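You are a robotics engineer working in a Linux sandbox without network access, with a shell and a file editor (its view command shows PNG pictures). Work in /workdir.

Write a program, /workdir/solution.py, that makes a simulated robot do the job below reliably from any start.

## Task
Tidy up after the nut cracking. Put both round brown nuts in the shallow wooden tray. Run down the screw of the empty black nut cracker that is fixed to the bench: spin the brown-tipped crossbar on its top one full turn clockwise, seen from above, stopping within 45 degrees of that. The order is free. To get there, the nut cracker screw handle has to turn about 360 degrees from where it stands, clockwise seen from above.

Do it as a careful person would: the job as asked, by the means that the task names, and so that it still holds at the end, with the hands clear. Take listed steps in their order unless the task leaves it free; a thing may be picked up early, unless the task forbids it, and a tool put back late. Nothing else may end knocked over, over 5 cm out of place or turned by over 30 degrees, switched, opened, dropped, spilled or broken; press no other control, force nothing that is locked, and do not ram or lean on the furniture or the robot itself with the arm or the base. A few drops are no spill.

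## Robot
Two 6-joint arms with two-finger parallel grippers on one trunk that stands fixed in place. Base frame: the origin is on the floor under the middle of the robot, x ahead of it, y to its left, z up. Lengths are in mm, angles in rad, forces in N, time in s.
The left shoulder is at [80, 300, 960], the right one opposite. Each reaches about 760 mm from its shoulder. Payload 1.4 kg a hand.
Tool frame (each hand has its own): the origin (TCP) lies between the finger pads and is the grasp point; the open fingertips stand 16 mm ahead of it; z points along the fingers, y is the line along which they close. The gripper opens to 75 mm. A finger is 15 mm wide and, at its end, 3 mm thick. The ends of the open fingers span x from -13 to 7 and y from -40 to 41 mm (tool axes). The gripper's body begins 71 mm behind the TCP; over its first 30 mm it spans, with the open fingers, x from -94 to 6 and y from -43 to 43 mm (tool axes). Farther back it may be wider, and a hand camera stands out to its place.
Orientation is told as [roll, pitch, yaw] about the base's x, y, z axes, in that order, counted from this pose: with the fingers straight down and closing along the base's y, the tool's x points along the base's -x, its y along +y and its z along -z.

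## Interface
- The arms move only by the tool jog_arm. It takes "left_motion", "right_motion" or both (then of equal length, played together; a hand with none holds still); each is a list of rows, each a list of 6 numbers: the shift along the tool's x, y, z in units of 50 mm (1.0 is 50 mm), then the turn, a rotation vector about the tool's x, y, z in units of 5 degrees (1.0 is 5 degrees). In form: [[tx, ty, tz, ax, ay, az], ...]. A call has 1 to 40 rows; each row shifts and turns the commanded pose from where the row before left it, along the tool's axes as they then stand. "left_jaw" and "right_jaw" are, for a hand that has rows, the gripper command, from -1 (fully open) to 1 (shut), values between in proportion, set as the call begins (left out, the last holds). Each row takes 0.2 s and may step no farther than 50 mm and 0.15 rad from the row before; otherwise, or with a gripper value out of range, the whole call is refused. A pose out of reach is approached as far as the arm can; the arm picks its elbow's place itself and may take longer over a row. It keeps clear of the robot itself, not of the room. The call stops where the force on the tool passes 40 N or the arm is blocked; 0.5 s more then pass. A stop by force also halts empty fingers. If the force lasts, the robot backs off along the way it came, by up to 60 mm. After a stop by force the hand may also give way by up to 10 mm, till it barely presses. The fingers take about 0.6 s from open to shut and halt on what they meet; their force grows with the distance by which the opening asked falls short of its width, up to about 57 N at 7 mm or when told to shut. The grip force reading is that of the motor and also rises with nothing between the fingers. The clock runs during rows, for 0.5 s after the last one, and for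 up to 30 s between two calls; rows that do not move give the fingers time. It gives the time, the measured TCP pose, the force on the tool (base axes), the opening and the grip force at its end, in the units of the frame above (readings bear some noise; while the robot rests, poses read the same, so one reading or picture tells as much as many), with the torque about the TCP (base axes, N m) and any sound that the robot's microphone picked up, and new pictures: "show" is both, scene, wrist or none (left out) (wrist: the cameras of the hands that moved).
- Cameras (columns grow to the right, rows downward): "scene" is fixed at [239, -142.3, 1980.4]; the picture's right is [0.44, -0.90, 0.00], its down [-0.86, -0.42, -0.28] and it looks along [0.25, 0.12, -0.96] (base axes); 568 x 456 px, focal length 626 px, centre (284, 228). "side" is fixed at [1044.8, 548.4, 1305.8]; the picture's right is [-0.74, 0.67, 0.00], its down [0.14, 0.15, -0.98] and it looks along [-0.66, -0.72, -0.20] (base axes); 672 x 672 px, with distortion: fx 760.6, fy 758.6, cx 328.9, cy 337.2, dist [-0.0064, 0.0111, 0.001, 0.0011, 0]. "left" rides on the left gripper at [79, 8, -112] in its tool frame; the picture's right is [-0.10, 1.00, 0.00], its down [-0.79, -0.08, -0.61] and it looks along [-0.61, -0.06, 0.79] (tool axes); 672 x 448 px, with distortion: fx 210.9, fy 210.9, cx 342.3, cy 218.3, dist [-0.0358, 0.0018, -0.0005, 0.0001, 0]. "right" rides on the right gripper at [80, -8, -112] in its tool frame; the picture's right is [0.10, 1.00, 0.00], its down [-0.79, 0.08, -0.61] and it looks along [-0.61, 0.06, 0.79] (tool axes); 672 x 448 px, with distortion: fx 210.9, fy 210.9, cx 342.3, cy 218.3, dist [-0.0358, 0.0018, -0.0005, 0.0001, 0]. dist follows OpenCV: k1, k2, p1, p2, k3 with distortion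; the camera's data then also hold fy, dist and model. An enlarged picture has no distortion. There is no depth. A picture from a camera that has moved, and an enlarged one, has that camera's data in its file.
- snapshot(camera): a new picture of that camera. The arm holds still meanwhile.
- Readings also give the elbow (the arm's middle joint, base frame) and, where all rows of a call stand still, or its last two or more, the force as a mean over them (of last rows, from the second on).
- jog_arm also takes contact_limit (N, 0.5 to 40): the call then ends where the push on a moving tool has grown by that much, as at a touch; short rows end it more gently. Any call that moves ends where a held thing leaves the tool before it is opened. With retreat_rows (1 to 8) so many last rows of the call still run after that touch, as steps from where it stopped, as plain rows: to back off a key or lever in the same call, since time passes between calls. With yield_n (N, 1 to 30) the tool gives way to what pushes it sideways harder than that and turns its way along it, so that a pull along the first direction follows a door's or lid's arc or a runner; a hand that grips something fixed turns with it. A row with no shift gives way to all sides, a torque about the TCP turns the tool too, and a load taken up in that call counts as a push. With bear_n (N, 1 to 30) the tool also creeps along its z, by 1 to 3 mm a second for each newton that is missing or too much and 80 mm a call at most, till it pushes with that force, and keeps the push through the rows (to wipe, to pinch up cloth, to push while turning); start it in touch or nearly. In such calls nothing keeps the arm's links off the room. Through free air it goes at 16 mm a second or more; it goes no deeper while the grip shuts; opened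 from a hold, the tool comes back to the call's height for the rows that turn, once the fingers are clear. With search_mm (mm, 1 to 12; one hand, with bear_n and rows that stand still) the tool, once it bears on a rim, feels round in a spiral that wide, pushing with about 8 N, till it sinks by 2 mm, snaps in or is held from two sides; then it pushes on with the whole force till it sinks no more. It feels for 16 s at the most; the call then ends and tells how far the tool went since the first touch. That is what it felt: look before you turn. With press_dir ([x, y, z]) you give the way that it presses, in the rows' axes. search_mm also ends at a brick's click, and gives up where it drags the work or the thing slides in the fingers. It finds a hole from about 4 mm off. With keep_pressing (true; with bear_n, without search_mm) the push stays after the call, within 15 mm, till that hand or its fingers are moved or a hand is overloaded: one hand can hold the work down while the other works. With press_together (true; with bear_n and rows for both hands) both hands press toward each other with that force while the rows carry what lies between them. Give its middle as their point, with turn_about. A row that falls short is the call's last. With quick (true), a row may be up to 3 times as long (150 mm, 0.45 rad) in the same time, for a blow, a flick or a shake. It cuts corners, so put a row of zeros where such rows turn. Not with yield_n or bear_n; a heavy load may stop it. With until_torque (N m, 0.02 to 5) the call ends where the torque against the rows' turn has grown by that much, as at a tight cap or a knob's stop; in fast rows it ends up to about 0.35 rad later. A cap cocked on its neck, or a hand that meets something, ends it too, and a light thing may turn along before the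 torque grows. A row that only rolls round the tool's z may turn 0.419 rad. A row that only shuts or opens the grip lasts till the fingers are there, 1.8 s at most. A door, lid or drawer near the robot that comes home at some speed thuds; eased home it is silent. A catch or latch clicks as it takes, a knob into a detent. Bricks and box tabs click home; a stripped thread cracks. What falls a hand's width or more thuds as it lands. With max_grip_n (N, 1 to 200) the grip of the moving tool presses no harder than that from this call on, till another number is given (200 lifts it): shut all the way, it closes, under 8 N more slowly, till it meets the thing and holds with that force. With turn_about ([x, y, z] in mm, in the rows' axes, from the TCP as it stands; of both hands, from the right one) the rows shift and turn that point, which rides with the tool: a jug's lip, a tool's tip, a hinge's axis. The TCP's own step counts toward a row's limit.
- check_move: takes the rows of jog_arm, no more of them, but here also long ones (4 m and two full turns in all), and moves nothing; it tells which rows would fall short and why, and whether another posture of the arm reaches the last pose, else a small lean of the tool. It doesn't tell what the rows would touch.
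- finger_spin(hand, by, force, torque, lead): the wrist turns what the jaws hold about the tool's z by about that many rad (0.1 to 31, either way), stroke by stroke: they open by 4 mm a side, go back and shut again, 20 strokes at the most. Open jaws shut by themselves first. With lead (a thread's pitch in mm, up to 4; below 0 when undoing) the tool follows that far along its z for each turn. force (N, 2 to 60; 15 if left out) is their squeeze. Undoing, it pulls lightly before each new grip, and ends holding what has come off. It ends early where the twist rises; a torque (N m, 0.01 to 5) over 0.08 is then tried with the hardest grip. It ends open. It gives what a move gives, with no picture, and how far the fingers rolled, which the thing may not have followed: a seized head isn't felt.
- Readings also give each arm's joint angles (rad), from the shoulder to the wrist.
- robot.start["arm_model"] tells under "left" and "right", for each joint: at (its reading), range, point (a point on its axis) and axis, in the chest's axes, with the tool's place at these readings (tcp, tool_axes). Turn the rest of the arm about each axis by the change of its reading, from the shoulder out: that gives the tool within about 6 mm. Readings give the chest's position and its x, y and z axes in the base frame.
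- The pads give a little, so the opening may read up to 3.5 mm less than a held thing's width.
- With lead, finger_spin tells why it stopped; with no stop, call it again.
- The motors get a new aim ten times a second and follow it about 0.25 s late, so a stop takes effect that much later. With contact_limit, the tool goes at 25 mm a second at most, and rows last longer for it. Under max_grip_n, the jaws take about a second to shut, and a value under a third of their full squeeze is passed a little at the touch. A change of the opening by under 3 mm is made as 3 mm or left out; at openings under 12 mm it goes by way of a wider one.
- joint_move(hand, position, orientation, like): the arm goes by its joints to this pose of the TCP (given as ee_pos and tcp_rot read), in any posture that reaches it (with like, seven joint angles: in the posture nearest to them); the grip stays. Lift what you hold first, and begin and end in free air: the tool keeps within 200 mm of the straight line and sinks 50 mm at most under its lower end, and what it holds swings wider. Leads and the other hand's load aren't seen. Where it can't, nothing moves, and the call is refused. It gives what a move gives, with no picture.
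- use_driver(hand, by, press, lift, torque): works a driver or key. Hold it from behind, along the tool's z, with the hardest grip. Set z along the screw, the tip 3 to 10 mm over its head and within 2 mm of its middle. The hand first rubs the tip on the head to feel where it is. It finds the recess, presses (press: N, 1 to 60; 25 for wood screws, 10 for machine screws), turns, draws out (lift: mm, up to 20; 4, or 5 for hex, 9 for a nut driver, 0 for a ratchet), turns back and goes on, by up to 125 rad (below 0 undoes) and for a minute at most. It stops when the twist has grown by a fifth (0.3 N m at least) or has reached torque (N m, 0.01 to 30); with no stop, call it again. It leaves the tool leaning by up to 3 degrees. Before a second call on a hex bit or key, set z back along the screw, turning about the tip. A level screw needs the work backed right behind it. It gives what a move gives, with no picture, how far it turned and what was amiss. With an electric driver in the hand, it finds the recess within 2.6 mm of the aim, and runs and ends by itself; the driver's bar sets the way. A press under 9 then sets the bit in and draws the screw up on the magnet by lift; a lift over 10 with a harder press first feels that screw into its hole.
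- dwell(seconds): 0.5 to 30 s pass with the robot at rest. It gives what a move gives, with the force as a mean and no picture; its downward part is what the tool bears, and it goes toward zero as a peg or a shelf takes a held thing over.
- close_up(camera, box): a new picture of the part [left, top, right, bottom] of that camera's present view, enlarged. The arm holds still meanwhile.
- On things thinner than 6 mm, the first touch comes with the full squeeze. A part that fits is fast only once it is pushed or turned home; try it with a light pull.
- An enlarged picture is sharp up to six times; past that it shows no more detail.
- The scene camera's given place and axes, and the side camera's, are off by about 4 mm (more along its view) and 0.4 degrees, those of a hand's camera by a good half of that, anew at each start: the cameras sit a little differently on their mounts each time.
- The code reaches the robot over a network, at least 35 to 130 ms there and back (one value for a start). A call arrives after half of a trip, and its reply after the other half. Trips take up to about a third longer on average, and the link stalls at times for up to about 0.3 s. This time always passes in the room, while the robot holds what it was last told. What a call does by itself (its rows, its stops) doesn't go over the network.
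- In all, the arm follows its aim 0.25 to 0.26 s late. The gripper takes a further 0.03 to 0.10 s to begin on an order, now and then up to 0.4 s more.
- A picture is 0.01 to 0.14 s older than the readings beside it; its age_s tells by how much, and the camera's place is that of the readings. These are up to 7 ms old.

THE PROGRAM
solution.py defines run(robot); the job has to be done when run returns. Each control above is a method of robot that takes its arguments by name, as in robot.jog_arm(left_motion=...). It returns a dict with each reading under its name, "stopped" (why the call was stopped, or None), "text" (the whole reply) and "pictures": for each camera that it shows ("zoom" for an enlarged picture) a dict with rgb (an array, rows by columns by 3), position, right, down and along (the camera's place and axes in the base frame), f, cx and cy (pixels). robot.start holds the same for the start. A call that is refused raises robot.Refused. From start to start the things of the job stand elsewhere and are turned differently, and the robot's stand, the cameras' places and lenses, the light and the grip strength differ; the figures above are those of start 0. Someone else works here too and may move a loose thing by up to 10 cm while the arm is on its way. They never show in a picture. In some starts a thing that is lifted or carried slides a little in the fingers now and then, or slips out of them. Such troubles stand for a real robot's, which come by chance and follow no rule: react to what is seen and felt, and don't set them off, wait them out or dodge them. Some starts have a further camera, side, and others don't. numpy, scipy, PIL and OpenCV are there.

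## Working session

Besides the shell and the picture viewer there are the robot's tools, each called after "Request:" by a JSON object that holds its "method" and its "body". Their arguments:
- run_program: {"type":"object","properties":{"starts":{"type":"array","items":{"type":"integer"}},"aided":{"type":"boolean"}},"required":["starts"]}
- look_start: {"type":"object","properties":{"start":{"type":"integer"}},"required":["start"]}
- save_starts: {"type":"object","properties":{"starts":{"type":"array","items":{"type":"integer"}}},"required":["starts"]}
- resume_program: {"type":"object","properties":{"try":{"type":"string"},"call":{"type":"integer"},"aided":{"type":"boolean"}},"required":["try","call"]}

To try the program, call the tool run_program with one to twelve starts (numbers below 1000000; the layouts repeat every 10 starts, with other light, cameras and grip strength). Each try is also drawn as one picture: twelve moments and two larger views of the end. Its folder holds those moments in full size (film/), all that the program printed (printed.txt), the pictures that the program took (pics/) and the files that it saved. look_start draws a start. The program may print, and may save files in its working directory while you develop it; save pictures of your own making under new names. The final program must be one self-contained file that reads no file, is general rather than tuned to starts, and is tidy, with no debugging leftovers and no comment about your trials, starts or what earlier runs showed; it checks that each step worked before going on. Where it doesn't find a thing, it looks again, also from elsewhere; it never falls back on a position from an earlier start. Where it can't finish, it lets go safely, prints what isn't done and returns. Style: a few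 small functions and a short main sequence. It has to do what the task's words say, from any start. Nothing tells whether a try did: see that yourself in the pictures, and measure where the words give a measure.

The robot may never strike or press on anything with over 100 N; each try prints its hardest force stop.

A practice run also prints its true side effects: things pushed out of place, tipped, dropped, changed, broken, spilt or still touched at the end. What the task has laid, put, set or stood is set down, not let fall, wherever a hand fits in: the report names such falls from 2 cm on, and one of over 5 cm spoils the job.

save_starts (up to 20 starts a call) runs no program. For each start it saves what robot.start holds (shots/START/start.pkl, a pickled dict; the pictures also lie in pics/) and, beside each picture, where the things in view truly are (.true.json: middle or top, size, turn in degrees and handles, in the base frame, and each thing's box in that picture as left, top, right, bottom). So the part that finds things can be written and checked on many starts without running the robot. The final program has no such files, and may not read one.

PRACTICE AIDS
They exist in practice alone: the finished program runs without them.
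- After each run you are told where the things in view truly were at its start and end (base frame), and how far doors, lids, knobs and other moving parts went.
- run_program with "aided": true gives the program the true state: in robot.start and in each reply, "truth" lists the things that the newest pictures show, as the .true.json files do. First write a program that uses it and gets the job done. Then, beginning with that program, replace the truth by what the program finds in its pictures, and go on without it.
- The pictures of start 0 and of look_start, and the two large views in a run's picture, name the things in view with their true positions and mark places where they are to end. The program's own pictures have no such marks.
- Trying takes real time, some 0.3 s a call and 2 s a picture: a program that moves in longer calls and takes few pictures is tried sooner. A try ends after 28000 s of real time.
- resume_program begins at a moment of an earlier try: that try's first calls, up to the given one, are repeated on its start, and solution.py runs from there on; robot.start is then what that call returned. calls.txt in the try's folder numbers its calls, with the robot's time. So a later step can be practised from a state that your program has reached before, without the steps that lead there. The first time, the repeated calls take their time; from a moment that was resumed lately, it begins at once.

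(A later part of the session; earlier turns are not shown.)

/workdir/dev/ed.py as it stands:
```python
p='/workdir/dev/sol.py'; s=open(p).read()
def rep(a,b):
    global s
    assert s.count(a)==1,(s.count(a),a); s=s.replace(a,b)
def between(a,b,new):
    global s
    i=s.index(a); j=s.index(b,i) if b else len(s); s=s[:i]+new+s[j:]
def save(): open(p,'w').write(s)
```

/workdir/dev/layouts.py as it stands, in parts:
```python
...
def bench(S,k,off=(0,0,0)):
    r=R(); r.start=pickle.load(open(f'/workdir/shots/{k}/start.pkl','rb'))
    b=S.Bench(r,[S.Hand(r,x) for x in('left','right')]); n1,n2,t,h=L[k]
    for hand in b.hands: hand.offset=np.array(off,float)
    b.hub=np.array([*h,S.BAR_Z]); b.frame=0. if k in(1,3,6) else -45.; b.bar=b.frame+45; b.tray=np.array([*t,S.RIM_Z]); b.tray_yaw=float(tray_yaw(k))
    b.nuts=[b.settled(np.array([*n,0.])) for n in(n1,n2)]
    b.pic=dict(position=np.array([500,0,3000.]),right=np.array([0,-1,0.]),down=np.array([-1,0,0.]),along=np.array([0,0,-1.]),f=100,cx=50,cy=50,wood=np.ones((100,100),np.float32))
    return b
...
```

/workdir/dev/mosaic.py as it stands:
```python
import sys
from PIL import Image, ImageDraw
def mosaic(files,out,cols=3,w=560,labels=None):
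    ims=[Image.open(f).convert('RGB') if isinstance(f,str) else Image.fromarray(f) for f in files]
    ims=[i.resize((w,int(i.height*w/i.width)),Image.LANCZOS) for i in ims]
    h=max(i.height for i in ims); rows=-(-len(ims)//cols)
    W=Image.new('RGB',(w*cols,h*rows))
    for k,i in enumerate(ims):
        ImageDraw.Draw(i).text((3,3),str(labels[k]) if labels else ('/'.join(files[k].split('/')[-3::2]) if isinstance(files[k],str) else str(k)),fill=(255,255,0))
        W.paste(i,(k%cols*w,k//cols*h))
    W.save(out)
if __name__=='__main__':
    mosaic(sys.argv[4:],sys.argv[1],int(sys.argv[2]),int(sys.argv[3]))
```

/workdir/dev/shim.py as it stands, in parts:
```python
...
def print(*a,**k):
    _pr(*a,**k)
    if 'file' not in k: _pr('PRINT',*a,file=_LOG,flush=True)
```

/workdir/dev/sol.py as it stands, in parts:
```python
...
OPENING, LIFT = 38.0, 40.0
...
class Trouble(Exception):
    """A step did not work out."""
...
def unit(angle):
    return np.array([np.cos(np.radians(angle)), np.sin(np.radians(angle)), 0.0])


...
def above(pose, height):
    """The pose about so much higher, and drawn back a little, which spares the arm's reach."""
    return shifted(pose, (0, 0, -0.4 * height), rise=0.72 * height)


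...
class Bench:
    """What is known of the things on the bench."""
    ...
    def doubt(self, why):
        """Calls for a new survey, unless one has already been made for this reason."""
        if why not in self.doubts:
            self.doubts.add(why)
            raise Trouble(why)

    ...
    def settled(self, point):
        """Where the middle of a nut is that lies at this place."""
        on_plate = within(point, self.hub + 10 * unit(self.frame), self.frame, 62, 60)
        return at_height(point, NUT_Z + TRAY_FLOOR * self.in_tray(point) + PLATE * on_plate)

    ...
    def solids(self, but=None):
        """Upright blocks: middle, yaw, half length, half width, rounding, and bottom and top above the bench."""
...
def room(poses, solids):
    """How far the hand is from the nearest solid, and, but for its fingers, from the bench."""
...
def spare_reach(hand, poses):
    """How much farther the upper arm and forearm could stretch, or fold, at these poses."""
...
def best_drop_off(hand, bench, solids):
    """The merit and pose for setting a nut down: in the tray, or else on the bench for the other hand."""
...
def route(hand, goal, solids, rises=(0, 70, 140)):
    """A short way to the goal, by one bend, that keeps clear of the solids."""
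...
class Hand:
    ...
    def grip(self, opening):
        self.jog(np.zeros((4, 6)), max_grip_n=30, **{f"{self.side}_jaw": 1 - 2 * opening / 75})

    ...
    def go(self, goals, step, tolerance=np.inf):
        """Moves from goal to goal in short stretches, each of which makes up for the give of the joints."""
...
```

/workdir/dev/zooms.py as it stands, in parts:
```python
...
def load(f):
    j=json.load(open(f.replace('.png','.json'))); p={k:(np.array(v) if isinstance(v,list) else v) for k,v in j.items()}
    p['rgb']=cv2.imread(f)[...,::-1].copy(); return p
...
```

```bash
cd /workdir; awk '/^PUSH/{exit} {print}' runs/014_start121/log.txt | awk '/left hand is held up/{f=1} f' | grep -v "^CALIB\|corr\|TRAY_MOVED\|FIT" | cut -c1-150 | head -42; echo; awk '/^PUSH/{exit} {print}' runs/014_start139/log.txt | grep -B24 -A8 PRINT | grep -v "^CALIB\|corr\|TRAY_MOVED\|FIT" | cut -c1-150; cd dev; python3 - <<'E'
from sol import *
class H: base=np.array([60,300,960.])
for p,o in (((569.9,-100.2,901,-38.1,47),(0,0,0)),((569.9,-100.2,901,-38.1,47),(5.5,-12.2,12)),((569.9,-100.2,901,-38.1,47),(16.8,-21.6,12)),((614,-6.8,901,1.3,47),(0,0,0)),((614,-6.8,901,1.3,47),(14.2,-11.3,13.4)),((595.7,-7.2,914,1.3,47),(14.2,-11.3,13.4)),((683.4,137.3,899.1,-14.6,50),(13.9,-9,6.4))):
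    H.offset=np.array(o); print(p,o,spare_reach(H,np.array(p)).round())
E
```

```text
PRINT Trying again: putting both nuts in the tray (the left hand is held up).
EASE [ 75.  -10.3  26.2  -0.2   3.1]
   278 l n6 [533.9   6.4 892.6   2.3  47.3] [21.2 -0.2 22.1  1.   4.6] w38.5 g0 F [11. -8.  2.]   
  go  [522.9   6.  932.8   2.3  47.3] (10, 12)
   280 l n5 [508.7   8.3 910.2   1.2  43. ] [-14.2   2.3 -22.6  -1.1  -4.4] w38.5 g0 F [ 4. -2. -1.]   
   280 l n2 [517.5   5.8 928.    1.7  45.9] [-1.8 -0.7  0.9 -0.3 -0.4] w38.5 g0 F [ 2. -1. -2.]   
  go [403.8 153.  974.    0.8  37.9] [ 290.1  300.2 1020.     0.    30. ] (20,)
   282 l n5 [463.5  76.4 955.1   1.8  43.3] [ 2.8 -3.   4.1  0.5  1.4] w38.5 g0 F [ 0. -1. -2.]   
   284 l n5 [405.  152.1 976.4   0.8  38.4] [ 1.2 -0.9  2.4 -0.   0.4] w38.5 g0 F [ 6. -4.  3.]   
   286 l n5 [ 347.9  227.4 1000.1    0.3   34. ] [ 0.9  0.8  3.1 -0.2  0. ] w38.5 g0 F [ 4. -4.  2.]   
   287 l n5 [ 290.3  301.3 1020.1   -0.1   30.1] [ 0.2  1.1  0.1 -0.1  0.1] w38.5 g0 F [ 0. -0.  1.]   
SURVEY (array([ 689.6,    0.7, 1034. ]), 47.0, 0.0, array([674.3, 135.3, 905. ]), 178.0, [array([691.5, 133.9, 896. ]), array([619.8,  -6.6, 891.5])])
   296 r n4 [ 300.7 -304.  1021.8   -0.5   29.8]  w37.7 g0 F [1. 0. 0.]   
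  go [ 431.8 -154.1  983.2   -1.4   38.4] [562.8  -4.3 944.7  -2.4  47. ] (20, 6)
   298 r n6 [ 366.5 -223.1  998.7   -0.7   33.8] [-5.7 -0.8 -2.1  0.3 -0.7] w37.7 g0 F [-1. -1. -2.]   
   300 r n6 [ 443.1 -141.2  981.7   -1.2   39.1] [-0.6 -0.7  2.   0.3 -0.1] w37.7 g0 F [-5. -4. -2.]   
   301 r n5 [507.9 -72.5 966.5  -2.1  43.6] [ 4.7 -0.1  4.3 -0.2  0.5] w37.7 g0 F [-6. -5. -2.]   
   303 r n5 [563.9  -3.5 946.   -2.5  47.3] [ 1.1  0.8  1.3 -0.2  0.3] w37.7 g0 F [-8. -6. -2.]   
 TIPS 0.75 [-4.4 -0.   6. ]
 SIGHT28 0.85 [13.6  2.5 -0.8] dist 218
SIGHT (True, array([13.6,  2.5, -0.8]))
  go  [595.7  -5.6 914.   -2.4  47. ] (5, 3)
   305 r n6 [570.8  -3.5 931.6  -2.7  47.6] [-2.2  2.3  1.2 -0.2  0.5] w37.7 g0 F [-8. -6. -3.]   
   307 r n6 [596.3  -5.8 914.7  -2.2  47.3] [ 0.6 -0.2  0.7  0.1  0.3] w37.7 g0 F [-8. -5. -2.]   
 SIGHT29 0.85 [ 6.7 -5.2 -1.5] dist 172
SIGHT (True, array([20.3, -2.6, -2.4]))
  go  [614.   -6.4 901.   -2.4  47. ] (5, 3)
   309 r n6 [613.2  -4.8 902.   -2.3  47.1] [-0.8  1.6  1.   0.1  0.1] w37.7 g0 F [-6. -3.  1.]   
 SIGHT30 0.89 [0.3 0.  1.5] dist 146
SIGHT (True, array([20.6, -2.6, -0.9]))
  go  [614.   -6.4 897.   -2.4  47. ] (3, 4.5)
   310 r n2 [613.7  -4.9 901.   -2.   47.2] [-0.3  1.5  4.   0.4  0.2] w37.6 g0 F [1. 2. 3.]   
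   312 r n4 [614.3  -4.7 896.7  -2.   47.1]  w24.4 g27 F [-2.  1.  2.]   
  go  [571.1  -4.6 937.   -2.4  47. ] (6, 8)
   313 r n5 [593.8 -11.6 897.7  -2.3  45.1] [  1.1  -6.9 -19.1  -0.1  -2. ] w24.4 g27 F [11.  7.  2.]   
   315 r n5 [571.2  -3.9 936.6  -2.1  47.1] [ 0.1  0.8 -0.4  0.3  0.1] w24.4 g26 F [8. 5. 2.]   
  go [571.9   5.  937.1  14.7  45.5] [572.7  13.8 937.6  31.5  44. ] (7, 6)
   319 r n5 [568.9   7.2 935.3  14.2  45.4] [-3.   2.3 -1.8 -0.5 -0.2] w24.4 g26 F [-4. -3. -2.]   
   320 r n5 [573.9  14.  955.2  31.5  45.8] [ 1.2  0.2 17.6  0.   1.8] w24.4 g26 F [-11.  -6.  -2.]   
   321 r n2 [572.1  13.6 938.5  31.6  43.9] [-0.9 -0.2 -3.5  0.2 -0.6] w24.4 g26 F [-14.  -8.  -5.]   
  go  [582.1  19.6 895.3  31.5  44. ] (4, 5)
   323 r n6 [577.1  16.8 921.2  31.6  44. ] [-0.   0.2  4.3  0.   0.1] w24.4 g26 F [0. 0. 1.]   

 SIGHT7 0.87 [ 9.6 -0.9 -6.1] dist 214
SIGHT (True, array([ 9.6, -0.9, -6.1]))
  go  [473.8 -95.1 914.  -22.9  47. ] (5, 3)
   92 l n6 [450.6 -89.8 933.4 -22.8  46.7] [-4.1 -0.8  0.  -0.2 -0.4] w37.1 g0 F [-3.  4.  0.]   
   94 l n6 [477.  -98.2 916.8 -23.1  47.8] [ 3.2 -3.1  2.8 -0.3  0.8] w37.1 g0 F [ 4. -6.  1.]   
   95 l n2 [475.5 -95.1 910.7 -23.   47.2] [ 0.9  0.8 -4.  -0.  -0. ] w37.1 g0 F [-1. -1. -0.]   
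   96 l n2 [474.8 -95.1 910.9 -23.   47.1] [ 0.6  0.  -2.3 -0.1  0.1] w37.1 g0 F [-1.  1. -1.]   
   97 l n2 [472.9 -93.9 910.1 -22.8  46.4] [-1.2  1.2 -3.1  0.1 -0.6] w37.1 g0 F [-2.  3. -2.]   
 SIGHT8 0.86 [ 7.6 -0.2 -0.4] dist 171
SIGHT (True, array([17.2, -1.1, -6.6]))
  go  [ 490.6 -102.2  901.   -22.9   47. ] (5, 3)
   99 l n6 [ 488.6 -104.2  911.9  -22.7   47.3] [-2.  -2.  10.9  0.2  0.3] w37.1 g0 F [-1. -0.  1.]   
   100 l n2 [ 489.  -104.4  911.3  -23.3   47.2] [-1.1 -1.7  7.6 -0.5  0.1] w37.1 g0 F [-6.  5.  3.]   
   101 l n2 [ 489.2 -104.4  911.   -23.4   47.3] [-1.  -1.7  7.4 -0.5  0.2] w37.0 g0 F [-3.  0.  7.]   
   102 l n2 [ 489.5 -104.1  910.5  -23.4   47.8] [-0.8 -1.4  7.  -0.4  0.7] w37.0 g0 F [-3.  0. 10.]   
 SIGHT9 0.84 [-3.2  3.1  0.5] dist 141
SIGHT (True, array([14. ,  2.1, -6.1]))
  go  [ 490.6 -102.2  901.   -22.9   47. ] (5, 3)
   104 l n3 [ 492.4 -106.9  909.4  -23.4   48.5] [ 1.8 -4.6  8.5 -0.5  1.5] w37.0 g0 F [-4.  0. 10.]   
   105 l n2 [ 492.2 -106.8  909.   -23.2   48.4] [ 1.1 -3.4  5.9 -0.3  1. ] w37.1 g0 F [-7.  5.  9.]   
   106 l n2 [ 492.2 -106.8  908.6  -23.2   48.3] [ 1.2 -3.4  5.6 -0.3  0.9] w37.1 g0 F [-8.  4.  9.]   
  go  [ 490.6 -102.2  897.   -22.9   47. ] (3, 4.5)
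   107 l n5 [ 491.9 -106.5  908.   -22.8   48.2] [ 1.3 -4.2 11.1  0.1  1.2] w37.0 g0 F [-7.  4. 11.]   
PRINT Trying again: putting both nuts in the tray (the fingers do not get round the nut).
EASE [ -0.4  22.4 -64.1   2.1  -6.1]
   109 l n6 [ 493.3 -109.7  915.1  -23.    47.7] [  1.   19.2 -57.    1.9  -6.6] w37.1 g0 F [-7.  8. -0.]   
  go  [ 483.1 -105.3  955.2  -23.    47.7] (10, 12)
   111 l n5 [481.1 -99.2 922.6 -23.   45. ] [ -2.    6.2 -32.6   0.   -2.7] w37.1 g0 F [-0.  1. -3.]   
   112 l n2 [473.8 -98.1 931.2 -23.8  43.4] [ -8.8   5.7 -15.8  -0.8  -3.6] w37.1 g0 F [ 4. -5. -5.]   
  go [346.9 171.  975.6 -11.9  36.7] [ 290.1  300.1 1019.9    0.    30. ] (20,)
   114 l n6 [436.8 -11.4 973.8 -19.   47.4] [ 10.6 -14.2  26.    0.3   6.5] w37.1 g0 F [-1.  2. -1.]   
   116 l n6 [381.6 101.6 967.  -14.7  39.2] [ 2.9 -2.1  2.5  0.1  0.8] w37.1 g0 F [ 4. -3.  1.]   
(569.9, -100.2, 901, -38.1, 47) (0, 0, 0) 14.0
(569.9, -100.2, 901, -38.1, 47) (5.5, -12.2, 12) -0.0
(569.9, -100.2, 901, -38.1, 47) (16.8, -21.6, 12) -14.0
(614, -6.8, 901, 1.3, 47) (0, 0, 0) 8.0
(614, -6.8, 901, 1.3, 47) (14.2, -11.3, 13.4) -13.0
(595.7, -7.2, 914, 1.3, 47) (14.2, -11.3, 13.4) -3.0
(683.4, 137.3, 899.1, -14.6, 50) (13.9, -9, 6.4) 14.0
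```

```bash
cd /workdir; grep -n "SURVEY\|SIGHT[0-9]" runs/014_start139/log.txt | cut -c1-200 | head -16; grep -A14 "SIGHT11 " runs/014_start139/log.txt | cut -c1-130;  python3 dev/mosaic.py /tmp/m.png 3 330 runs/014_start139/sight0[789].jpg runs/014_start139/sight1[123].jpg; cd dev; python3 - <<'E'
from sol import *
b=Bench(None,[]); b.hub=np.array([566,-141,1034.]); b.bar=0; b.frame=314; b.tray=np.array([554,14,905.]); b.tray_yaw=94
for p in ((490.6,-102.2,897,-22.9,47),(489.2,-104.4,911,-23.4,47.3),(476,-96,914,-23,47)):
    print(p,[round(float(room(np.array(p),[s])),1) for s in b.solids()])
E
```

```text
16:SURVEY (array([ 567., -145., 1034.]), 0.0, 314.0, array([553.1,  10.4, 905. ]), 94.0, [array([ 496. , -104.5,  891.5]), array([ 458.5, -139.1,  891.5])])
25: SIGHT2 0.81 [ 2.5  5.8 -3.6] dist 212
30: SIGHT3 0.81 [ 3.7 -2.8 -0.2] dist 168
34: SIGHT4 0.88 [-1.2 -0.1  0.9] dist 145
58: SIGHT5 0.90 [-5.6 -0.2  1.9] dist 167
66:SURVEY (array([ 567., -145., 1034.]), 0.0, 314.0, array([553.2,   9.4, 905. ]), 94.0, [array([ 496. , -104.5,  891.5]), array([565.6,  -2.4, 896. ])])
77: SIGHT7 0.87 [ 9.6 -0.9 -6.1] dist 214
85: SIGHT8 0.86 [ 7.6 -0.2 -0.4] dist 171
92: SIGHT9 0.84 [-3.2  3.1  0.5] dist 141
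112:SURVEY (array([ 567., -145., 1034.]), 0.0, 314.0, array([553.1,  10.4, 905. ]), 94.0, [array([ 496. , -104.5,  891.5]), array([565.6,  -2.4, 896. ])])
122: SIGHT11 0.88 [ 2.3 -1.  -1.5] dist 206
127: SIGHT12 0.82 [ 2.5 -3.8 -2.9] dist 169
132: SIGHT13 0.82 [0.3 2.8 1. ] dist 142
156: SIGHT14 0.81 [ 0.2  2.2 -4. ] dist 169
164:SURVEY (array([ 567., -145., 1034.]), 0.0, 314.0, array([552.1,  10.3, 905. ]), 94.0, [array([551.9,  41.8, 896. ]), array([565.4,  -2.4, 896. ])])
174: SIGHT16 0.65 [-4.9  3.   1.3] dist 179
 SIGHT11 0.88 [ 2.3 -1.  -1.5] dist 206
SIGHT (True, array([ 2.3, -1. , -1.5]))
  go  [490.2 -85.5 917.9 -72.9  37. ] (5, 3)
   138 l n5 [481.3 -71.4 937.8 -73.6  36.6] [-3.6  1.7  0.3 -0.7 -0.3] w37.1 g0 F [-5.  3. -0.]   
   139 l n5 [490.3 -85.5 917.8 -73.1  37.2] [ 0.1 -0.  -0.1 -0.2  0.2] w37.1 g0 F [-3.  3. -0.]   
 SIGHT12 0.82 [ 2.5 -3.8 -2.9] dist 169
SIGHT (True, array([ 4.9, -4.7, -4.4]))
  go  [494.6 -99.9 901.9 -72.9  37. ] (5, 3)
   141 l n6 [496.6 -99.3 906.6 -72.5  37.2] [2.  0.6 4.7 0.3 0.2] w37.1 g0 F [-11.   9.  -2.]   
   142 l n2 [ 495.6 -100.5  903.1  -72.5   37. ] [ 0.5 -0.7  0.   0.3 -0. ] w37.1 g0 F [2. 0. 2.]   
 SIGHT13 0.82 [0.3 2.8 1. ] dist 142
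SIGHT (True, array([ 5.2, -1.9, -3.4]))
  go  [494.6 -99.9 901.9 -72.9  37. ] (5, 3)
   143 l n1 [ 495.6 -102.5  902.   -72.6   37.4] [ 1.  -2.6  0.1  0.3  0.4] w37.1 g0 F [ 9. -5.  5.]   
  go  [494.6 -99.9 897.9 -72.9  37. ] (3, 4.5)
(490.6, -102.2, 897, -22.9, 47) [5.7, 14.1, 14.1, 14.1, 14.1, 9.8, 14.1, 13.1, 13.1, 14.1]
(489.2, -104.4, 911, -23.4, 47.3) [12.4, 27.4, 27.4, 27.4, 27.4, 1.6, 27.4, 17.7, 17.7, 27.4]
(476, -96, 914, -23, 47) [25.5, 31.1, 31.1, 31.1, 31.1, 9.7, 31.1, 18.4, 18.4, 31.1]
```

View /tmp/m.png

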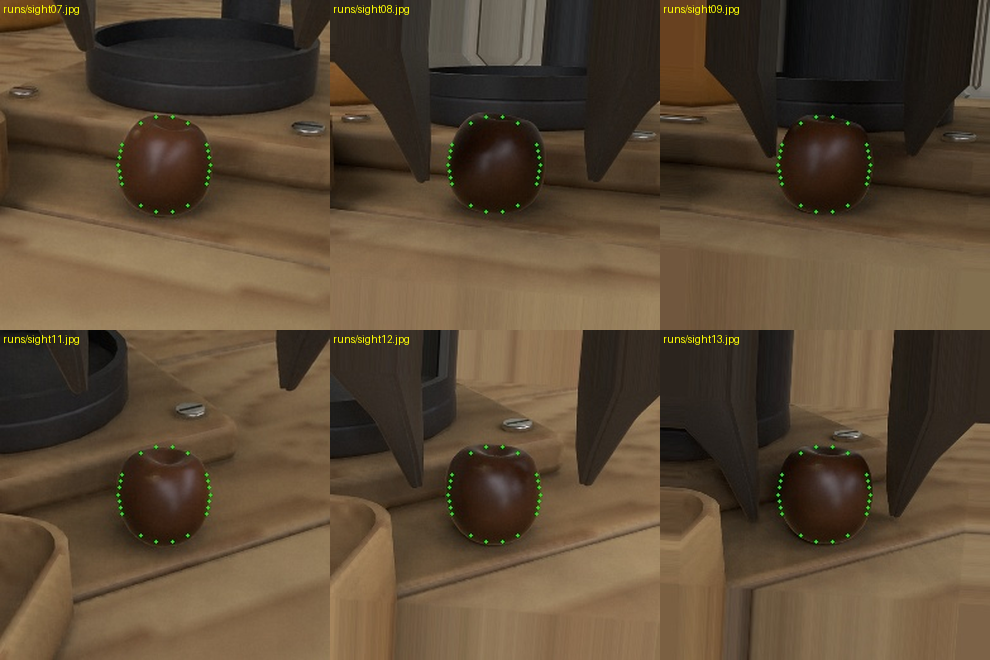

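```bash
cd /workdir/dev; timeout 280 python3 layouts.py "0,1,2,3,4,5,6,7,8,9" 1 > /tmp/before.txt & 
cd /workdir/dev; sleep 3; cat > e3.py <<'E'
from ed import rep, between, save
rep('''            self.parked_at, self.offset = aside, np.zeros(3)
''','''            self.parked_at = aside
            self.offset *= 22 / max(22, np.linalg.norm(self.offset))
''')
rep('''        if score > look.enough:
            return min((found - shift - known for known in (point, *alike)), key=np.linalg.norm)
        return None
''','''        miss = min((found - shift - known for known in (point, *alike)), key=np.linalg.norm)
        return miss if score > look.enough and np.linalg.norm(self.offset + miss) < 40 else None
''')
rep('''        hand.offset += miss
        if np.linalg.norm((hand.pose - goal)''','''        hand.offset += miss
        if spare_reach(hand, pose) < 4:
            bench.doubt("the nut is at the end of the arm's reach")
        if np.linalg.norm((hand.pose - goal)''')
rep('spare_reach(hand, near)).min(0)','0.8 * spare_reach(hand, near) - 2).min(0)')
rep('(hub, self.bar, 63, 0, 9, 144, 163)','(hub, self.bar, 63, 0, 13, 140, 163)')
save()
E
python3 e3.py; timeout 280 python3 layouts.py "0,1,2,3,4,5,6,7,8,9" 1 > /tmp/after.txt; wait; cat /tmp/before.txt; echo; cat /tmp/after.txt; cat layouts.py
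```

```text
layout 0 off (0, 0, 0) yaw 164.0
     l [ 475. -122.  898.  -45.   37.] 17.9 room 31 reach 28 -> [582. -25. 902. -22.  44.] 16.7 room 20 reach 32 [-30.   0.]
     r [ 513. -224.  898.   10.   37.] 17.9 room 40 reach 151 -> [539. -15. 902.   1.  37.] 16.6 room 19 reach 43 [15. -0.]
layout 1 off (0, 0, 0) yaw -2.0
     l [ 580. -101.  897.  -38.   47.] 6.2 room 14 reach 7 -> [692. 138. 901. -14.  50.] 9.6 room 11 reach 22 [15.  0.]
     r [625.  -9. 897.  -3.  47.] 4.8 room 6 reach 7 -> [593.  19. 897.  31.  44.] 10.0 room 22 reach 29 relay
     l [593.  24. 898. -27.  37.] 17.9 room 30 reach 20 -> [648. 139. 902.  -5.  41.] 16.0 room 17 reach 24 [-30.   0.]
layout 2 off (0, 0, 0) yaw 59.0
     l [ 445. -110.  898.  -47.   37.] 17.9 room 40 reach 55 -> [586.  18. 902. -28.  41.] 15.0 room 26 reach 39 [-15. -12.]
     l [ 418. -199.  898.  -54.   41.] 17.9 room 30 reach 24 -> [588.  69. 902. -24.  41.] 11.8 room 13 reach 58 [30. 12.]
layout 3 off (0, 0, 0) yaw -66.0
     l [364. 291. 898.  -2.  37.] 17.9 room 40 reach 104 -> [465. 514. 902.  28.  37.] 15.6 room 27 reach 150 [-15.  -0.]
     l [433. 252. 898.  33.  41.] 16.5 room 18 reach 178 -> [485. 477. 904. -38.  20.] 11.5 room 15 reach 55 [30. -0.]
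layout 4 off (0, 0, 0) yaw -15.0
     l [465. -17. 898. -38.  37.] 17.9 room 40 reach 100 -> [646.   3. 901. -27.  50.] 5.4 room 11 reach 18 [0. 0.]
     l [ 469. -184.  897.  -19.   47.] 7.5 room 11 reach 9 -> [606.  25. 902. -17.  41.] 5.3 room 7 reach 23 [-45.  12.]
layout 5 off (0, 0, 0) yaw -50.0
     r [ 558. -145.  898.    7.   41.] 17.6 room 22 reach 109 -> [660. -23. 901.  35.  50.] 8.0 room 10 reach 12 [-30.  -0.]
     r [498. -76. 898.  27.  37.] 17.9 room 40 reach 122 -> [679. -64. 901.  31.  50.] 7.9 room 9 reach 10 [ 15. -12.]
layout 6 off (0, 0, 0) yaw -59.0
     l [601.   5. 898. -29.  41.] 17.9 room 30 reach 21 -> [617. 237. 901.  -6.  47.] 15.9 room 17 reach 98 [30. 12.]
     r [ 567. -151.  898.   16.   37.] 17.9 room 40 reach 87 -> [611. -10. 897.  28.  44.] 10.7 room 22 reach 27 relay
     l [611.  -4. 897. -29.  44.] 17.7 room 22 reach 21 -> [585. 271. 902. -23.  37.] 16.7 room 18 reach 81 [-15.  -0.]
layout 7 off (0, 0, 0) yaw -108.0
     l [619. -10. 897. -29.  47.] 13.6 room 14 reach 24 -> [673. 116. 901. -17.  47.] 14.2 room 19 reach 22 [15.  0.]
     r [ 646. -121.  898.   47.   41.] 1.3 room 2 reach 7 -> [632.   4. 897.  28.  47.] 1.9 room 14 reach 16 relay
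     l [632.  10. 897. -27.  47.] 13.6 room 14 reach 22 -> [675. 162. 902. -13.  44.] 7.9 room 9 reach 19 [-30. -12.]
layout 8 off (0, 0, 0) yaw -58.0
     l [ 469. -170.  897.  -49.   44.] 17.7 room 22 reach 27 -> [642.  32. 901. -35.  47.] 13.9 room 15 reach 19 [30.  0.]
     l [483. -33. 898. -38.  37.] 17.9 room 40 reach 78 -> [619.  70. 902. -43.  41.] 16.5 room 18 reach 24 [-15.   0.]
layout 9 off (0, 0, 0) yaw -86.0
     r [ 455. -137.  897.    2.   44.] 17.1 room 18 reach 186 -> [563.  -3. 902.  31.  37.] 15.8 room 19 reach 34 [15. 12.]
     l [497. -98. 898. -62.  37.] 6.8 room 7 reach 22 -> [551.  49. 902. -78.  41.] 13.0 room 16 reach 33 [-30.   0.]

layout 0 off (0, 0, 0) yaw 164.0
     l [ 475. -122.  898.  -45.   37.] 17.9 room 31 reach 28 -> [582. -25. 902. -22.  44.] 16.7 room 20 reach 32 [-30.   0.]
     r [ 513. -224.  898.   10.   37.] 17.9 room 40 reach 151 -> [539. -15. 902.   1.  37.] 16.6 room 19 reach 43 [15. -0.]
layout 1 off (0, 0, 0) yaw -2.0
     l [ 580. -101.  897.  -38.   50.] 5.5 room 6 reach 19 -> [692. 138. 901. -14.  50.] 9.6 room 11 reach 22 [15.  0.]
     r [625.  -9. 897.  -3.  50.] 4.6 room 6 reach 18 -> [593.  19. 897.  31.  44.] 8.1 room 22 reach 29 relay
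     l [593.  24. 898. -27.  41.] 17.9 room 30 reach 37 -> [647. 139. 902.  -5.  44.] 14.1 room 16 reach 37 [-30.   0.]
layout 2 off (0, 0, 0) yaw 59.0
     l [ 445. -110.  898.  -47.   37.] 17.9 room 40 reach 55 -> [586.  18. 902. -28.  41.] 15.0 room 26 reach 39 [-15. -12.]
     l [ 418. -198.  897.  -54.   44.] 17.7 room 22 reach 37 -> [588.  69. 902. -24.  41.] 11.8 room 13 reach 58 [30. 12.]
layout 3 off (0, 0, 0) yaw -66.0
     l [364. 291. 898.  -2.  37.] 17.9 room 40 reach 104 -> [465. 514. 902.  28.  37.] 15.6 room 27 reach 150 [-15.  -0.]
     l [433. 251. 897.  43.  44.] 16.2 room 20 reach 189 -> [494. 483. 902. -38.  37.] 10.6 room 13 reach 78 [30. 12.]
layout 4 off (0, 0, 0) yaw -15.0
     l [465. -17. 898. -38.  37.] 17.9 room 40 reach 100 -> [646.   3. 901. -27.  50.] 5.4 room 11 reach 18 [0. 0.]
     l [ 469. -184.  897.  -19.   50.] 4.6 room 6 reach 20 -> [606.  25. 902. -17.  41.] 5.3 room 7 reach 23 [-45.  12.]
layout 5 off (0, 0, 0) yaw -50.0
     r [ 558. -142.  897.  -23.   44.] 16.5 room 20 reach 88 -> [679. -63. 901.  21.  50.] 5.6 room 7 reach 13 [ 15. -12.]
     r [498. -76. 898.  27.  37.] 17.9 room 40 reach 122 -> [650. -30. 901.  35.  50.] 6.2 room 8 reach 23 [-30. -12.]
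layout 6 off (0, 0, 0) yaw -59.0
     l [601.   5. 897. -29.  44.] 17.7 room 22 reach 34 -> [617. 237. 901.  -6.  47.] 15.9 room 17 reach 98 [30. 12.]
     r [ 567. -151.  898.   16.   37.] 17.9 room 38 reach 87 -> [594. -29. 898.  27.  41.] 10.7 room 30 reach 38 relay
     l [594. -24. 897. -31.  44.] 17.7 room 22 reach 26 -> [585. 271. 902. -23.  37.] 16.7 room 18 reach 81 [-15.  -0.]
layout 7 off (0, 0, 0) yaw -108.0
     l [619. -10. 897. -29.  47.] 13.6 room 14 reach 24 -> [673. 116. 901. -17.  47.] 11.4 room 19 reach 22 [15.  0.]
     r [ 646. -121.  898.   47.   41.] 1.3 room 2 reach 7 -> [598. -49. 897.  -5.  47.] 1.9 room 14 reach 47 relay
     l [599. -46. 897. -33.  47.] 13.6 room 14 reach 23 -> [675. 162. 902. -13.  44.] 7.9 room 9 reach 19 [-30. -12.]
layout 8 off (0, 0, 0) yaw -58.0
     l [ 469. -170.  897.  -49.   44.] 17.7 room 22 reach 27 -> [642.  31. 901. -25.  47.] 12.6 room 14 reach 22 [30.  0.]
     l [483. -33. 898. -38.  37.] 17.9 room 39 reach 78 -> [619.  71. 901. -53.  47.] 16.2 room 19 reach 36 [-15.   0.]
layout 9 off (0, 0, 0) yaw -86.0
     r [ 455. -137.  897.    2.   44.] 15.7 room 17 reach 186 -> [563.  -3. 902.  31.  37.] 15.8 room 19 reach 34 [15. 12.]
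     l [494. -99. 897. -32.  47.] 5.4 room 6 reach 69 -> [550.  48. 902. -68.  37.] 12.5 room 15 reach 37 [-30.   0.]
import sys,json,glob,pickle; sys.path.insert(0,'/workdir/dev')
import numpy as np
np.set_printoptions(suppress=True,precision=0,linewidth=200)
L={0:((518,-223),(478,-125),(558,-19),(636,-141)),1:((631,-9),(585,-105),(683,137),(700,0)),2:((448,-114),(421,-203),(588,35),(601,-177)),3:((369,291),(437,255),(475,503),(500,350)),4:((469,-20),(475,-186),(651,0),(566,-141)),5:((563,-144),(502,-74),(684,-42),(636,-212)),6:((606,2),(572,-150),(597,256),(700,-100)),7:((624,-13),(650,-117),(683,129),(707,-71)),8:((473,-174),(487,-36),(631,54),(601,-106)),9:((499,-102),(461,-137),(554,14),(566,-141))}
def tray_yaw(k):
    for f in glob.glob(f'/workdir/shots/{k}/pics/*true.json'):
        j=json.load(open(f)); j=j if isinstance(j,list) else j.get('things',j)
        for t in j:
            if t['name']=='nut tray': return [v for key,v in t.items() if 'yaw' in key or 'turn' in key][0]
class R: pass
def bench(S,k,off=(0,0,0)):
    r=R(); r.start=pickle.load(open(f'/workdir/shots/{k}/start.pkl','rb'))
    b=S.Bench(r,[S.Hand(r,x) for x in('left','right')]); n1,n2,t,h=L[k]
    for hand in b.hands: hand.offset=np.array(off,float)
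    b.hub=np.array([*h,S.BAR_Z]); b.frame=0. if k in(1,3,6) else -45.; b.bar=b.frame+45; b.tray=np.array([*t,S.RIM_Z]); b.tray_yaw=float(tray_yaw(k))
    b.nuts=[b.settled(np.array([*n,0.])) for n in(n1,n2)]
    b.pic=dict(position=np.array([500,0,3000.]),right=np.array([0,-1,0.]),down=np.array([-1,0,0.]),along=np.array([0,0,-1.]),f=100,cx=50,cy=50,wood=np.ones((100,100),np.float32))
    return b
def plan(S,k,off=(0,0,0)):
    b=bench(S,k,off); print('layout',k,'off',off,'yaw',b.tray_yaw)
    for _ in range(4):
        if not b.loose_nuts(): break
        h,n,pose=S.best_pick(b); m=S.best_hold(h,n,b.solids(but=n))[0]
        b.nuts=[o for o in b.nuts if o is not n]
        m2,p2=S.best_drop_off(h,b,b.solids()); spot=b.settled(S.shifted(p2,S.HOLD)[:3])
        rel=np.array([(spot-b.tray)@S.unit(b.tray_yaw+a) for a in(0,90)])
        print('    ',h.side[0],pose,f'{m:.1f} room {S.room(pose,b.solids()):.0f} reach {S.spare_reach(h,pose):.0f} ->',p2,f'{m2:.1f} room {S.room(p2,b.solids()):.0f} reach {S.spare_reach(h,p2):.0f}',rel if b.in_tray(spot) else 'relay')
        b.nuts.append(spot)
if __name__=='__main__':
    import sol
    for k in map(int,sys.argv[1].split(',')):
        for off in((0,0,0),(8,0,8))[:int(sys.argv[2])]: plan(sol,k,off)
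```

```bash
cd /workdir/dev; cat > e4.py <<'E'
from ed import rep, between, save
rep('''def best_hold(hand''','''def jointly(*merits):
    """The merit of several steps that all have to work: somewhat under the least of them."""
    return -6 * np.log(np.exp(-np.array(merits) / 6).sum())


def best_hold(hand''')
rep('(min(merit, best_hold(other, spot, solids)[0], onward) - 6, pose)','(jointly(merit - 4, best_hold(other, spot, solids)[0] - 4, onward), pose)')
rep('(min(merit, best_drop_off(hand, bench, bench.solids(but=nut))[0]), hand','(jointly(merit, best_drop_off(hand, bench, bench.solids(but=nut))[0]), hand')
rep('for plan in plans) < -8:','for plan in plans) < -12:')
save()
E
python3 e4.py; (timeout 500 python3 layouts.py "1,4,5,7" 2 > /tmp/a1.txt &  timeout 500 python3 layouts.py "0,2,3,6,8,9" 1 > /tmp/a2.txt; wait); cat /tmp/a1.txt /tmp/a2.txt | cut -c1-140
```

```text
layout 1 off (0, 0, 0) yaw -2.0
     r [ 580. -107.  898.   20.   37.] 17.9 room 40 reach 62 -> [551.  -2. 898.  31.  37.] 5.5 room 40 reach 45 relay
     l [551.   2. 898. -31.  37.] 17.9 room 40 reach 45 -> [692. 138. 901. -14.  50.] 9.6 room 11 reach 22 [15.  0.]
     l [625.  -9. 897.   2.  50.] 4.3 room 6 reach 10 -> [647. 139. 902.  -5.  44.] 14.1 room 16 reach 37 [-30.   0.]
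layout 1 off (8, 0, 8) yaw -2.0
     r [ 580. -107.  898.   20.   37.] 17.9 room 40 reach 52 -> [551.  -2. 898.  31.  37.] 3.6 room 40 reach 35 relay
     l [551.   2. 898. -31.  37.] 17.9 room 40 reach 35 -> [692. 138. 901. -14.  50.] 6.3 room 11 reach 12 [15.  0.]
     l [625.  -8. 897.  -8.  50.] 3.1 room 4 reach 14 -> [647. 139. 902.  -5.  44.] 14.1 room 16 reach 27 [-30.   0.]
layout 4 off (0, 0, 0) yaw -15.0
     l [465. -17. 898. -38.  37.] 17.9 room 40 reach 100 -> [646.   3. 901. -27.  50.] 5.4 room 11 reach 18 [0. 0.]
     r [ 471. -189.  898.   35.   41.] 17.2 room 18 reach 190 -> [499. -35. 898.  31.  37.] 3.0 room 40 reach 102 relay
     l [500. -30. 898. -37.  37.] 17.9 room 39 reach 68 -> [606.  25. 902. -17.  41.] 5.3 room 7 reach 23 [-45.  12.]
layout 4 off (8, 0, 8) yaw -15.0
     l [465. -17. 898. -38.  37.] 17.9 room 40 reach 92 -> [649.  14. 901. -26.  50.] 3.8 room 7 reach 11 [ 0. 12.]
     r [ 471. -189.  898.   35.   41.] 17.2 room 18 reach 179 -> [614.  -6. 902.  28.  44.] 4.3 room 7 reach 13 [-30. -12.]
layout 5 off (0, 0, 0) yaw -50.0
     r [ 558. -142.  897.  -23.   44.] 16.5 room 20 reach 88 -> [679. -63. 901.  21.  50.] 5.6 room 7 reach 13 [ 15. -12.]
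     r [498. -76. 898.  27.  37.] 17.9 room 40 reach 122 -> [650. -30. 901.  35.  50.] 6.2 room 8 reach 23 [-30. -12.]
layout 5 off (8, 0, 8) yaw -50.0
     r [ 558. -142.  897.  -23.   44.] 16.5 room 20 reach 79 -> [650. -30. 901.  35.  50.] 0.8 room 10 reach 14 [-30. -12.]
     r [498. -76. 898.  27.  37.] 17.9 room 40 reach 112 -> [670. -72. 901.  31.  50.] 0.7 room 2 reach 12 [ 15. -24.]
layout 7 off (0, 0, 0) yaw -108.0
     l [619. -10. 897. -29.  47.] 13.6 room 14 reach 24 -> [673. 116. 901. -17.  47.] 11.4 room 19 reach 22 [15.  0.]
     r [ 646. -121.  898.   47.   41.] 1.3 room 2 reach 7 -> [570. -14. 898.  29.  37.] 4.6 room 33 reach 34 relay
     l [570.  -9. 898. -31.  41.] 17.9 room 30 reach 40 -> [675. 162. 902. -13.  44.] 7.9 room 9 reach 19 [-30. -12.]
layout 7 off (8, 0, 8) yaw -108.0
     l [619. -10. 897. -29.  47.] 9.7 room 14 reach 15 -> [671. 148. 901. -14.  47.] 10.9 room 12 reach 23 [-15. -12.]
     r [ 646. -121.  897.   47.   44.] 1.1 room 2 reach 8 -> [570. -15. 898.  29.  41.] 3.6 room 30 reach 43 relay
     l [570.  -9. 898. -31.  41.] 17.9 room 30 reach 31 -> [657. 106. 901. -18.  47.] 6.3 room 8 reach 24 [ 30. -12.]
layout 0 off (0, 0, 0) yaw 164.0
     l [ 475. -122.  898.  -45.   37.] 17.9 room 31 reach 28 -> [582. -25. 902. -22.  44.] 16.7 room 20 reach 32 [-30.   0.]
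     r [ 513. -224.  898.   10.   37.] 17.9 room 40 reach 151 -> [539. -15. 902.   1.  37.] 16.6 room 19 reach 43 [15. -0.]
layout 2 off (0, 0, 0) yaw 59.0
     l [ 445. -110.  898.  -47.   37.] 17.9 room 40 reach 55 -> [586.  18. 902. -28.  41.] 15.0 room 26 reach 39 [-15. -12.]
     l [ 418. -198.  897.  -54.   44.] 17.7 room 22 reach 37 -> [588.  69. 902. -24.  41.] 11.8 room 13 reach 58 [30. 12.]
layout 3 off (0, 0, 0) yaw -66.0
     l [364. 291. 898.  -2.  37.] 17.9 room 40 reach 104 -> [465. 514. 902.  28.  37.] 15.6 room 27 reach 150 [-15.  -0.]
     l [433. 251. 897.  43.  44.] 16.2 room 20 reach 189 -> [494. 483. 902. -38.  37.] 10.6 room 13 reach 78 [30. 12.]
layout 6 off (0, 0, 0) yaw -59.0
     l [601.   5. 897. -29.  44.] 17.7 room 22 reach 34 -> [617. 237. 901.  -6.  47.] 15.9 room 17 reach 98 [30. 12.]
     r [ 567. -151.  898.   16.   37.] 17.9 room 38 reach 87 -> [563. -43. 898.  27.  37.] 8.1 room 40 reach 53 relay
     l [563. -38. 898. -34.  41.] 17.9 room 30 reach 31 -> [585. 271. 902. -23.  37.] 16.7 room 18 reach 81 [-15.  -0.]
layout 8 off (0, 0, 0) yaw -58.0
     l [483. -33. 898. -38.  37.] 17.9 room 39 reach 78 -> [642.  31. 901. -25.  47.] 12.6 room 14 reach 22 [30.  0.]
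     l [ 469. -170.  897.  -49.   44.] 17.7 room 22 reach 27 -> [619.  71. 901. -53.  47.] 16.2 room 19 reach 36 [-15.   0.]
layout 9 off (0, 0, 0) yaw -86.0
     r [ 455. -137.  897.    2.   44.] 15.7 room 17 reach 186 -> [563.  -3. 902.  31.  37.] 15.8 room 19 reach 34 [15. 12.]
     l [494. -99. 897. -32.  47.] 5.4 room 6 reach 69 -> [550.  48. 902. -68.  37.] 12.5 room 15 reach 37 [-30.   0.]
```

```bash
cd /workdir/dev; cp sol.py sol_v4.py; cat > faults.py <<'E'

# ---- DEV FAULTS (aided practice only): wrong first survey, or a nut let fall in mid-carry
import os as _os
_S={'n':0,'carry':0}
def _mode(robot):
    return int(round(robot.start['left_ee_pos'][0]*10+robot.start['right_ee_pos'][2]*10+robot.start['right_ee_pos'][1]*10))%5
_sv=Bench.survey
def _s(self):
    _sv(self); _S['n']+=1; m=_mode(self.robot); rs=np.random.RandomState(int(self.hub[0]))
    if _S['n']==1: print('FAULT MODE',m)
    if m in(0,1) and _S['n']==1:
        d=unit(rs.uniform(0,360))*(18,35)[m]; self.nuts=[self.settled(n+d) for n in self.nuts]; print('nuts shifted',d)
    if m==2 and _S['n'] in(1,3):
        d=unit(rs.uniform(0,360))*60; self.tray=self.tray+d; self.pic=dict(self.pic,position=self.pic['position']+d); print('tray shifted',d)
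        if _S['n']==1: self._skip=1
Bench.survey=_s
_tm=Bench.tray_moved
def _t(self):
    if getattr(self,'_skip',0): self._skip=0; return False
    return _tm(self)
Bench.tray_moved=_t
_ca=carry
def carry(hand,bench,pose):
    _S['carry']+=1; m=_mode(hand.robot)
    if m in(3,4) and _S['carry']==m-2:
        goal=above(pose,LIFT); way=route(hand,goal,bench.solids(),rises=(0,))
        hand.go([hand.pose+(way[0]-hand.pose)*.5] if m==3 else [way[0],way[0]+(goal-way[0])*.35],7); hand.grip(OPENING); hand.grip(0); print('dropped at',hand.pose)
        raise Trouble('injected slip')
    _ca(hand,bench,pose)
E
cat sol.py shim.py faults.py > ../solution.py; python3 - <<'E'
import pickle
for k in range(80):
    try: s=pickle.load(open(f'/workdir/shots/{k}/start.pkl','rb'))
    except: continue
    print(k,int(round(s['left_ee_pos'][0]*10+s['right_ee_pos'][2]*10+s['right_ee_pos'][1]*10))%5,end=' | ')
E
```

```text
0 0 | 1 3 | 2 3 | 3 4 | 4 4 | 5 4 | 6 1 | 7 1 | 8 1 | 9 3 | 10 4 | 11 1 | 12 2 | 13 1 | 14 2 | 15 1 | 16 2 | 17 4 | 18 2 | 19 1 | 20 2 | 21 1 | 22 2 | 23 3 | 24 3 | 25 2 | 26 4 | 27 2 | 28 2 | 29 3 | 30 3 | 31 3 | 32 2 | 33 1 | 34 1 | 35 2 | 36 2 | 37 2 | 38 3 | 39 2 | 40 1 | 41 4 | 42 2 | 43 0 | 44 0 | 45 4 | 46 0 | 47 0 | 48 1 | 49 2 | 50 4 | 51 4 | 52 3 | 53 3 | 54 4 | 55 3 | 56 4 | 57 4 | 58 1 | 59 1 | 60 1 | 61 3 | 62 3 | 63 4 | 64 3 | 65 3 | 66 1 | 67 1 | 68 4 | 69 4 | 70 1 | 71 3 | 72 2 | 73 0 | 74 1 | 75 3 | 76 4 | 77 4 | 78 3 | 79 2 | 
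```

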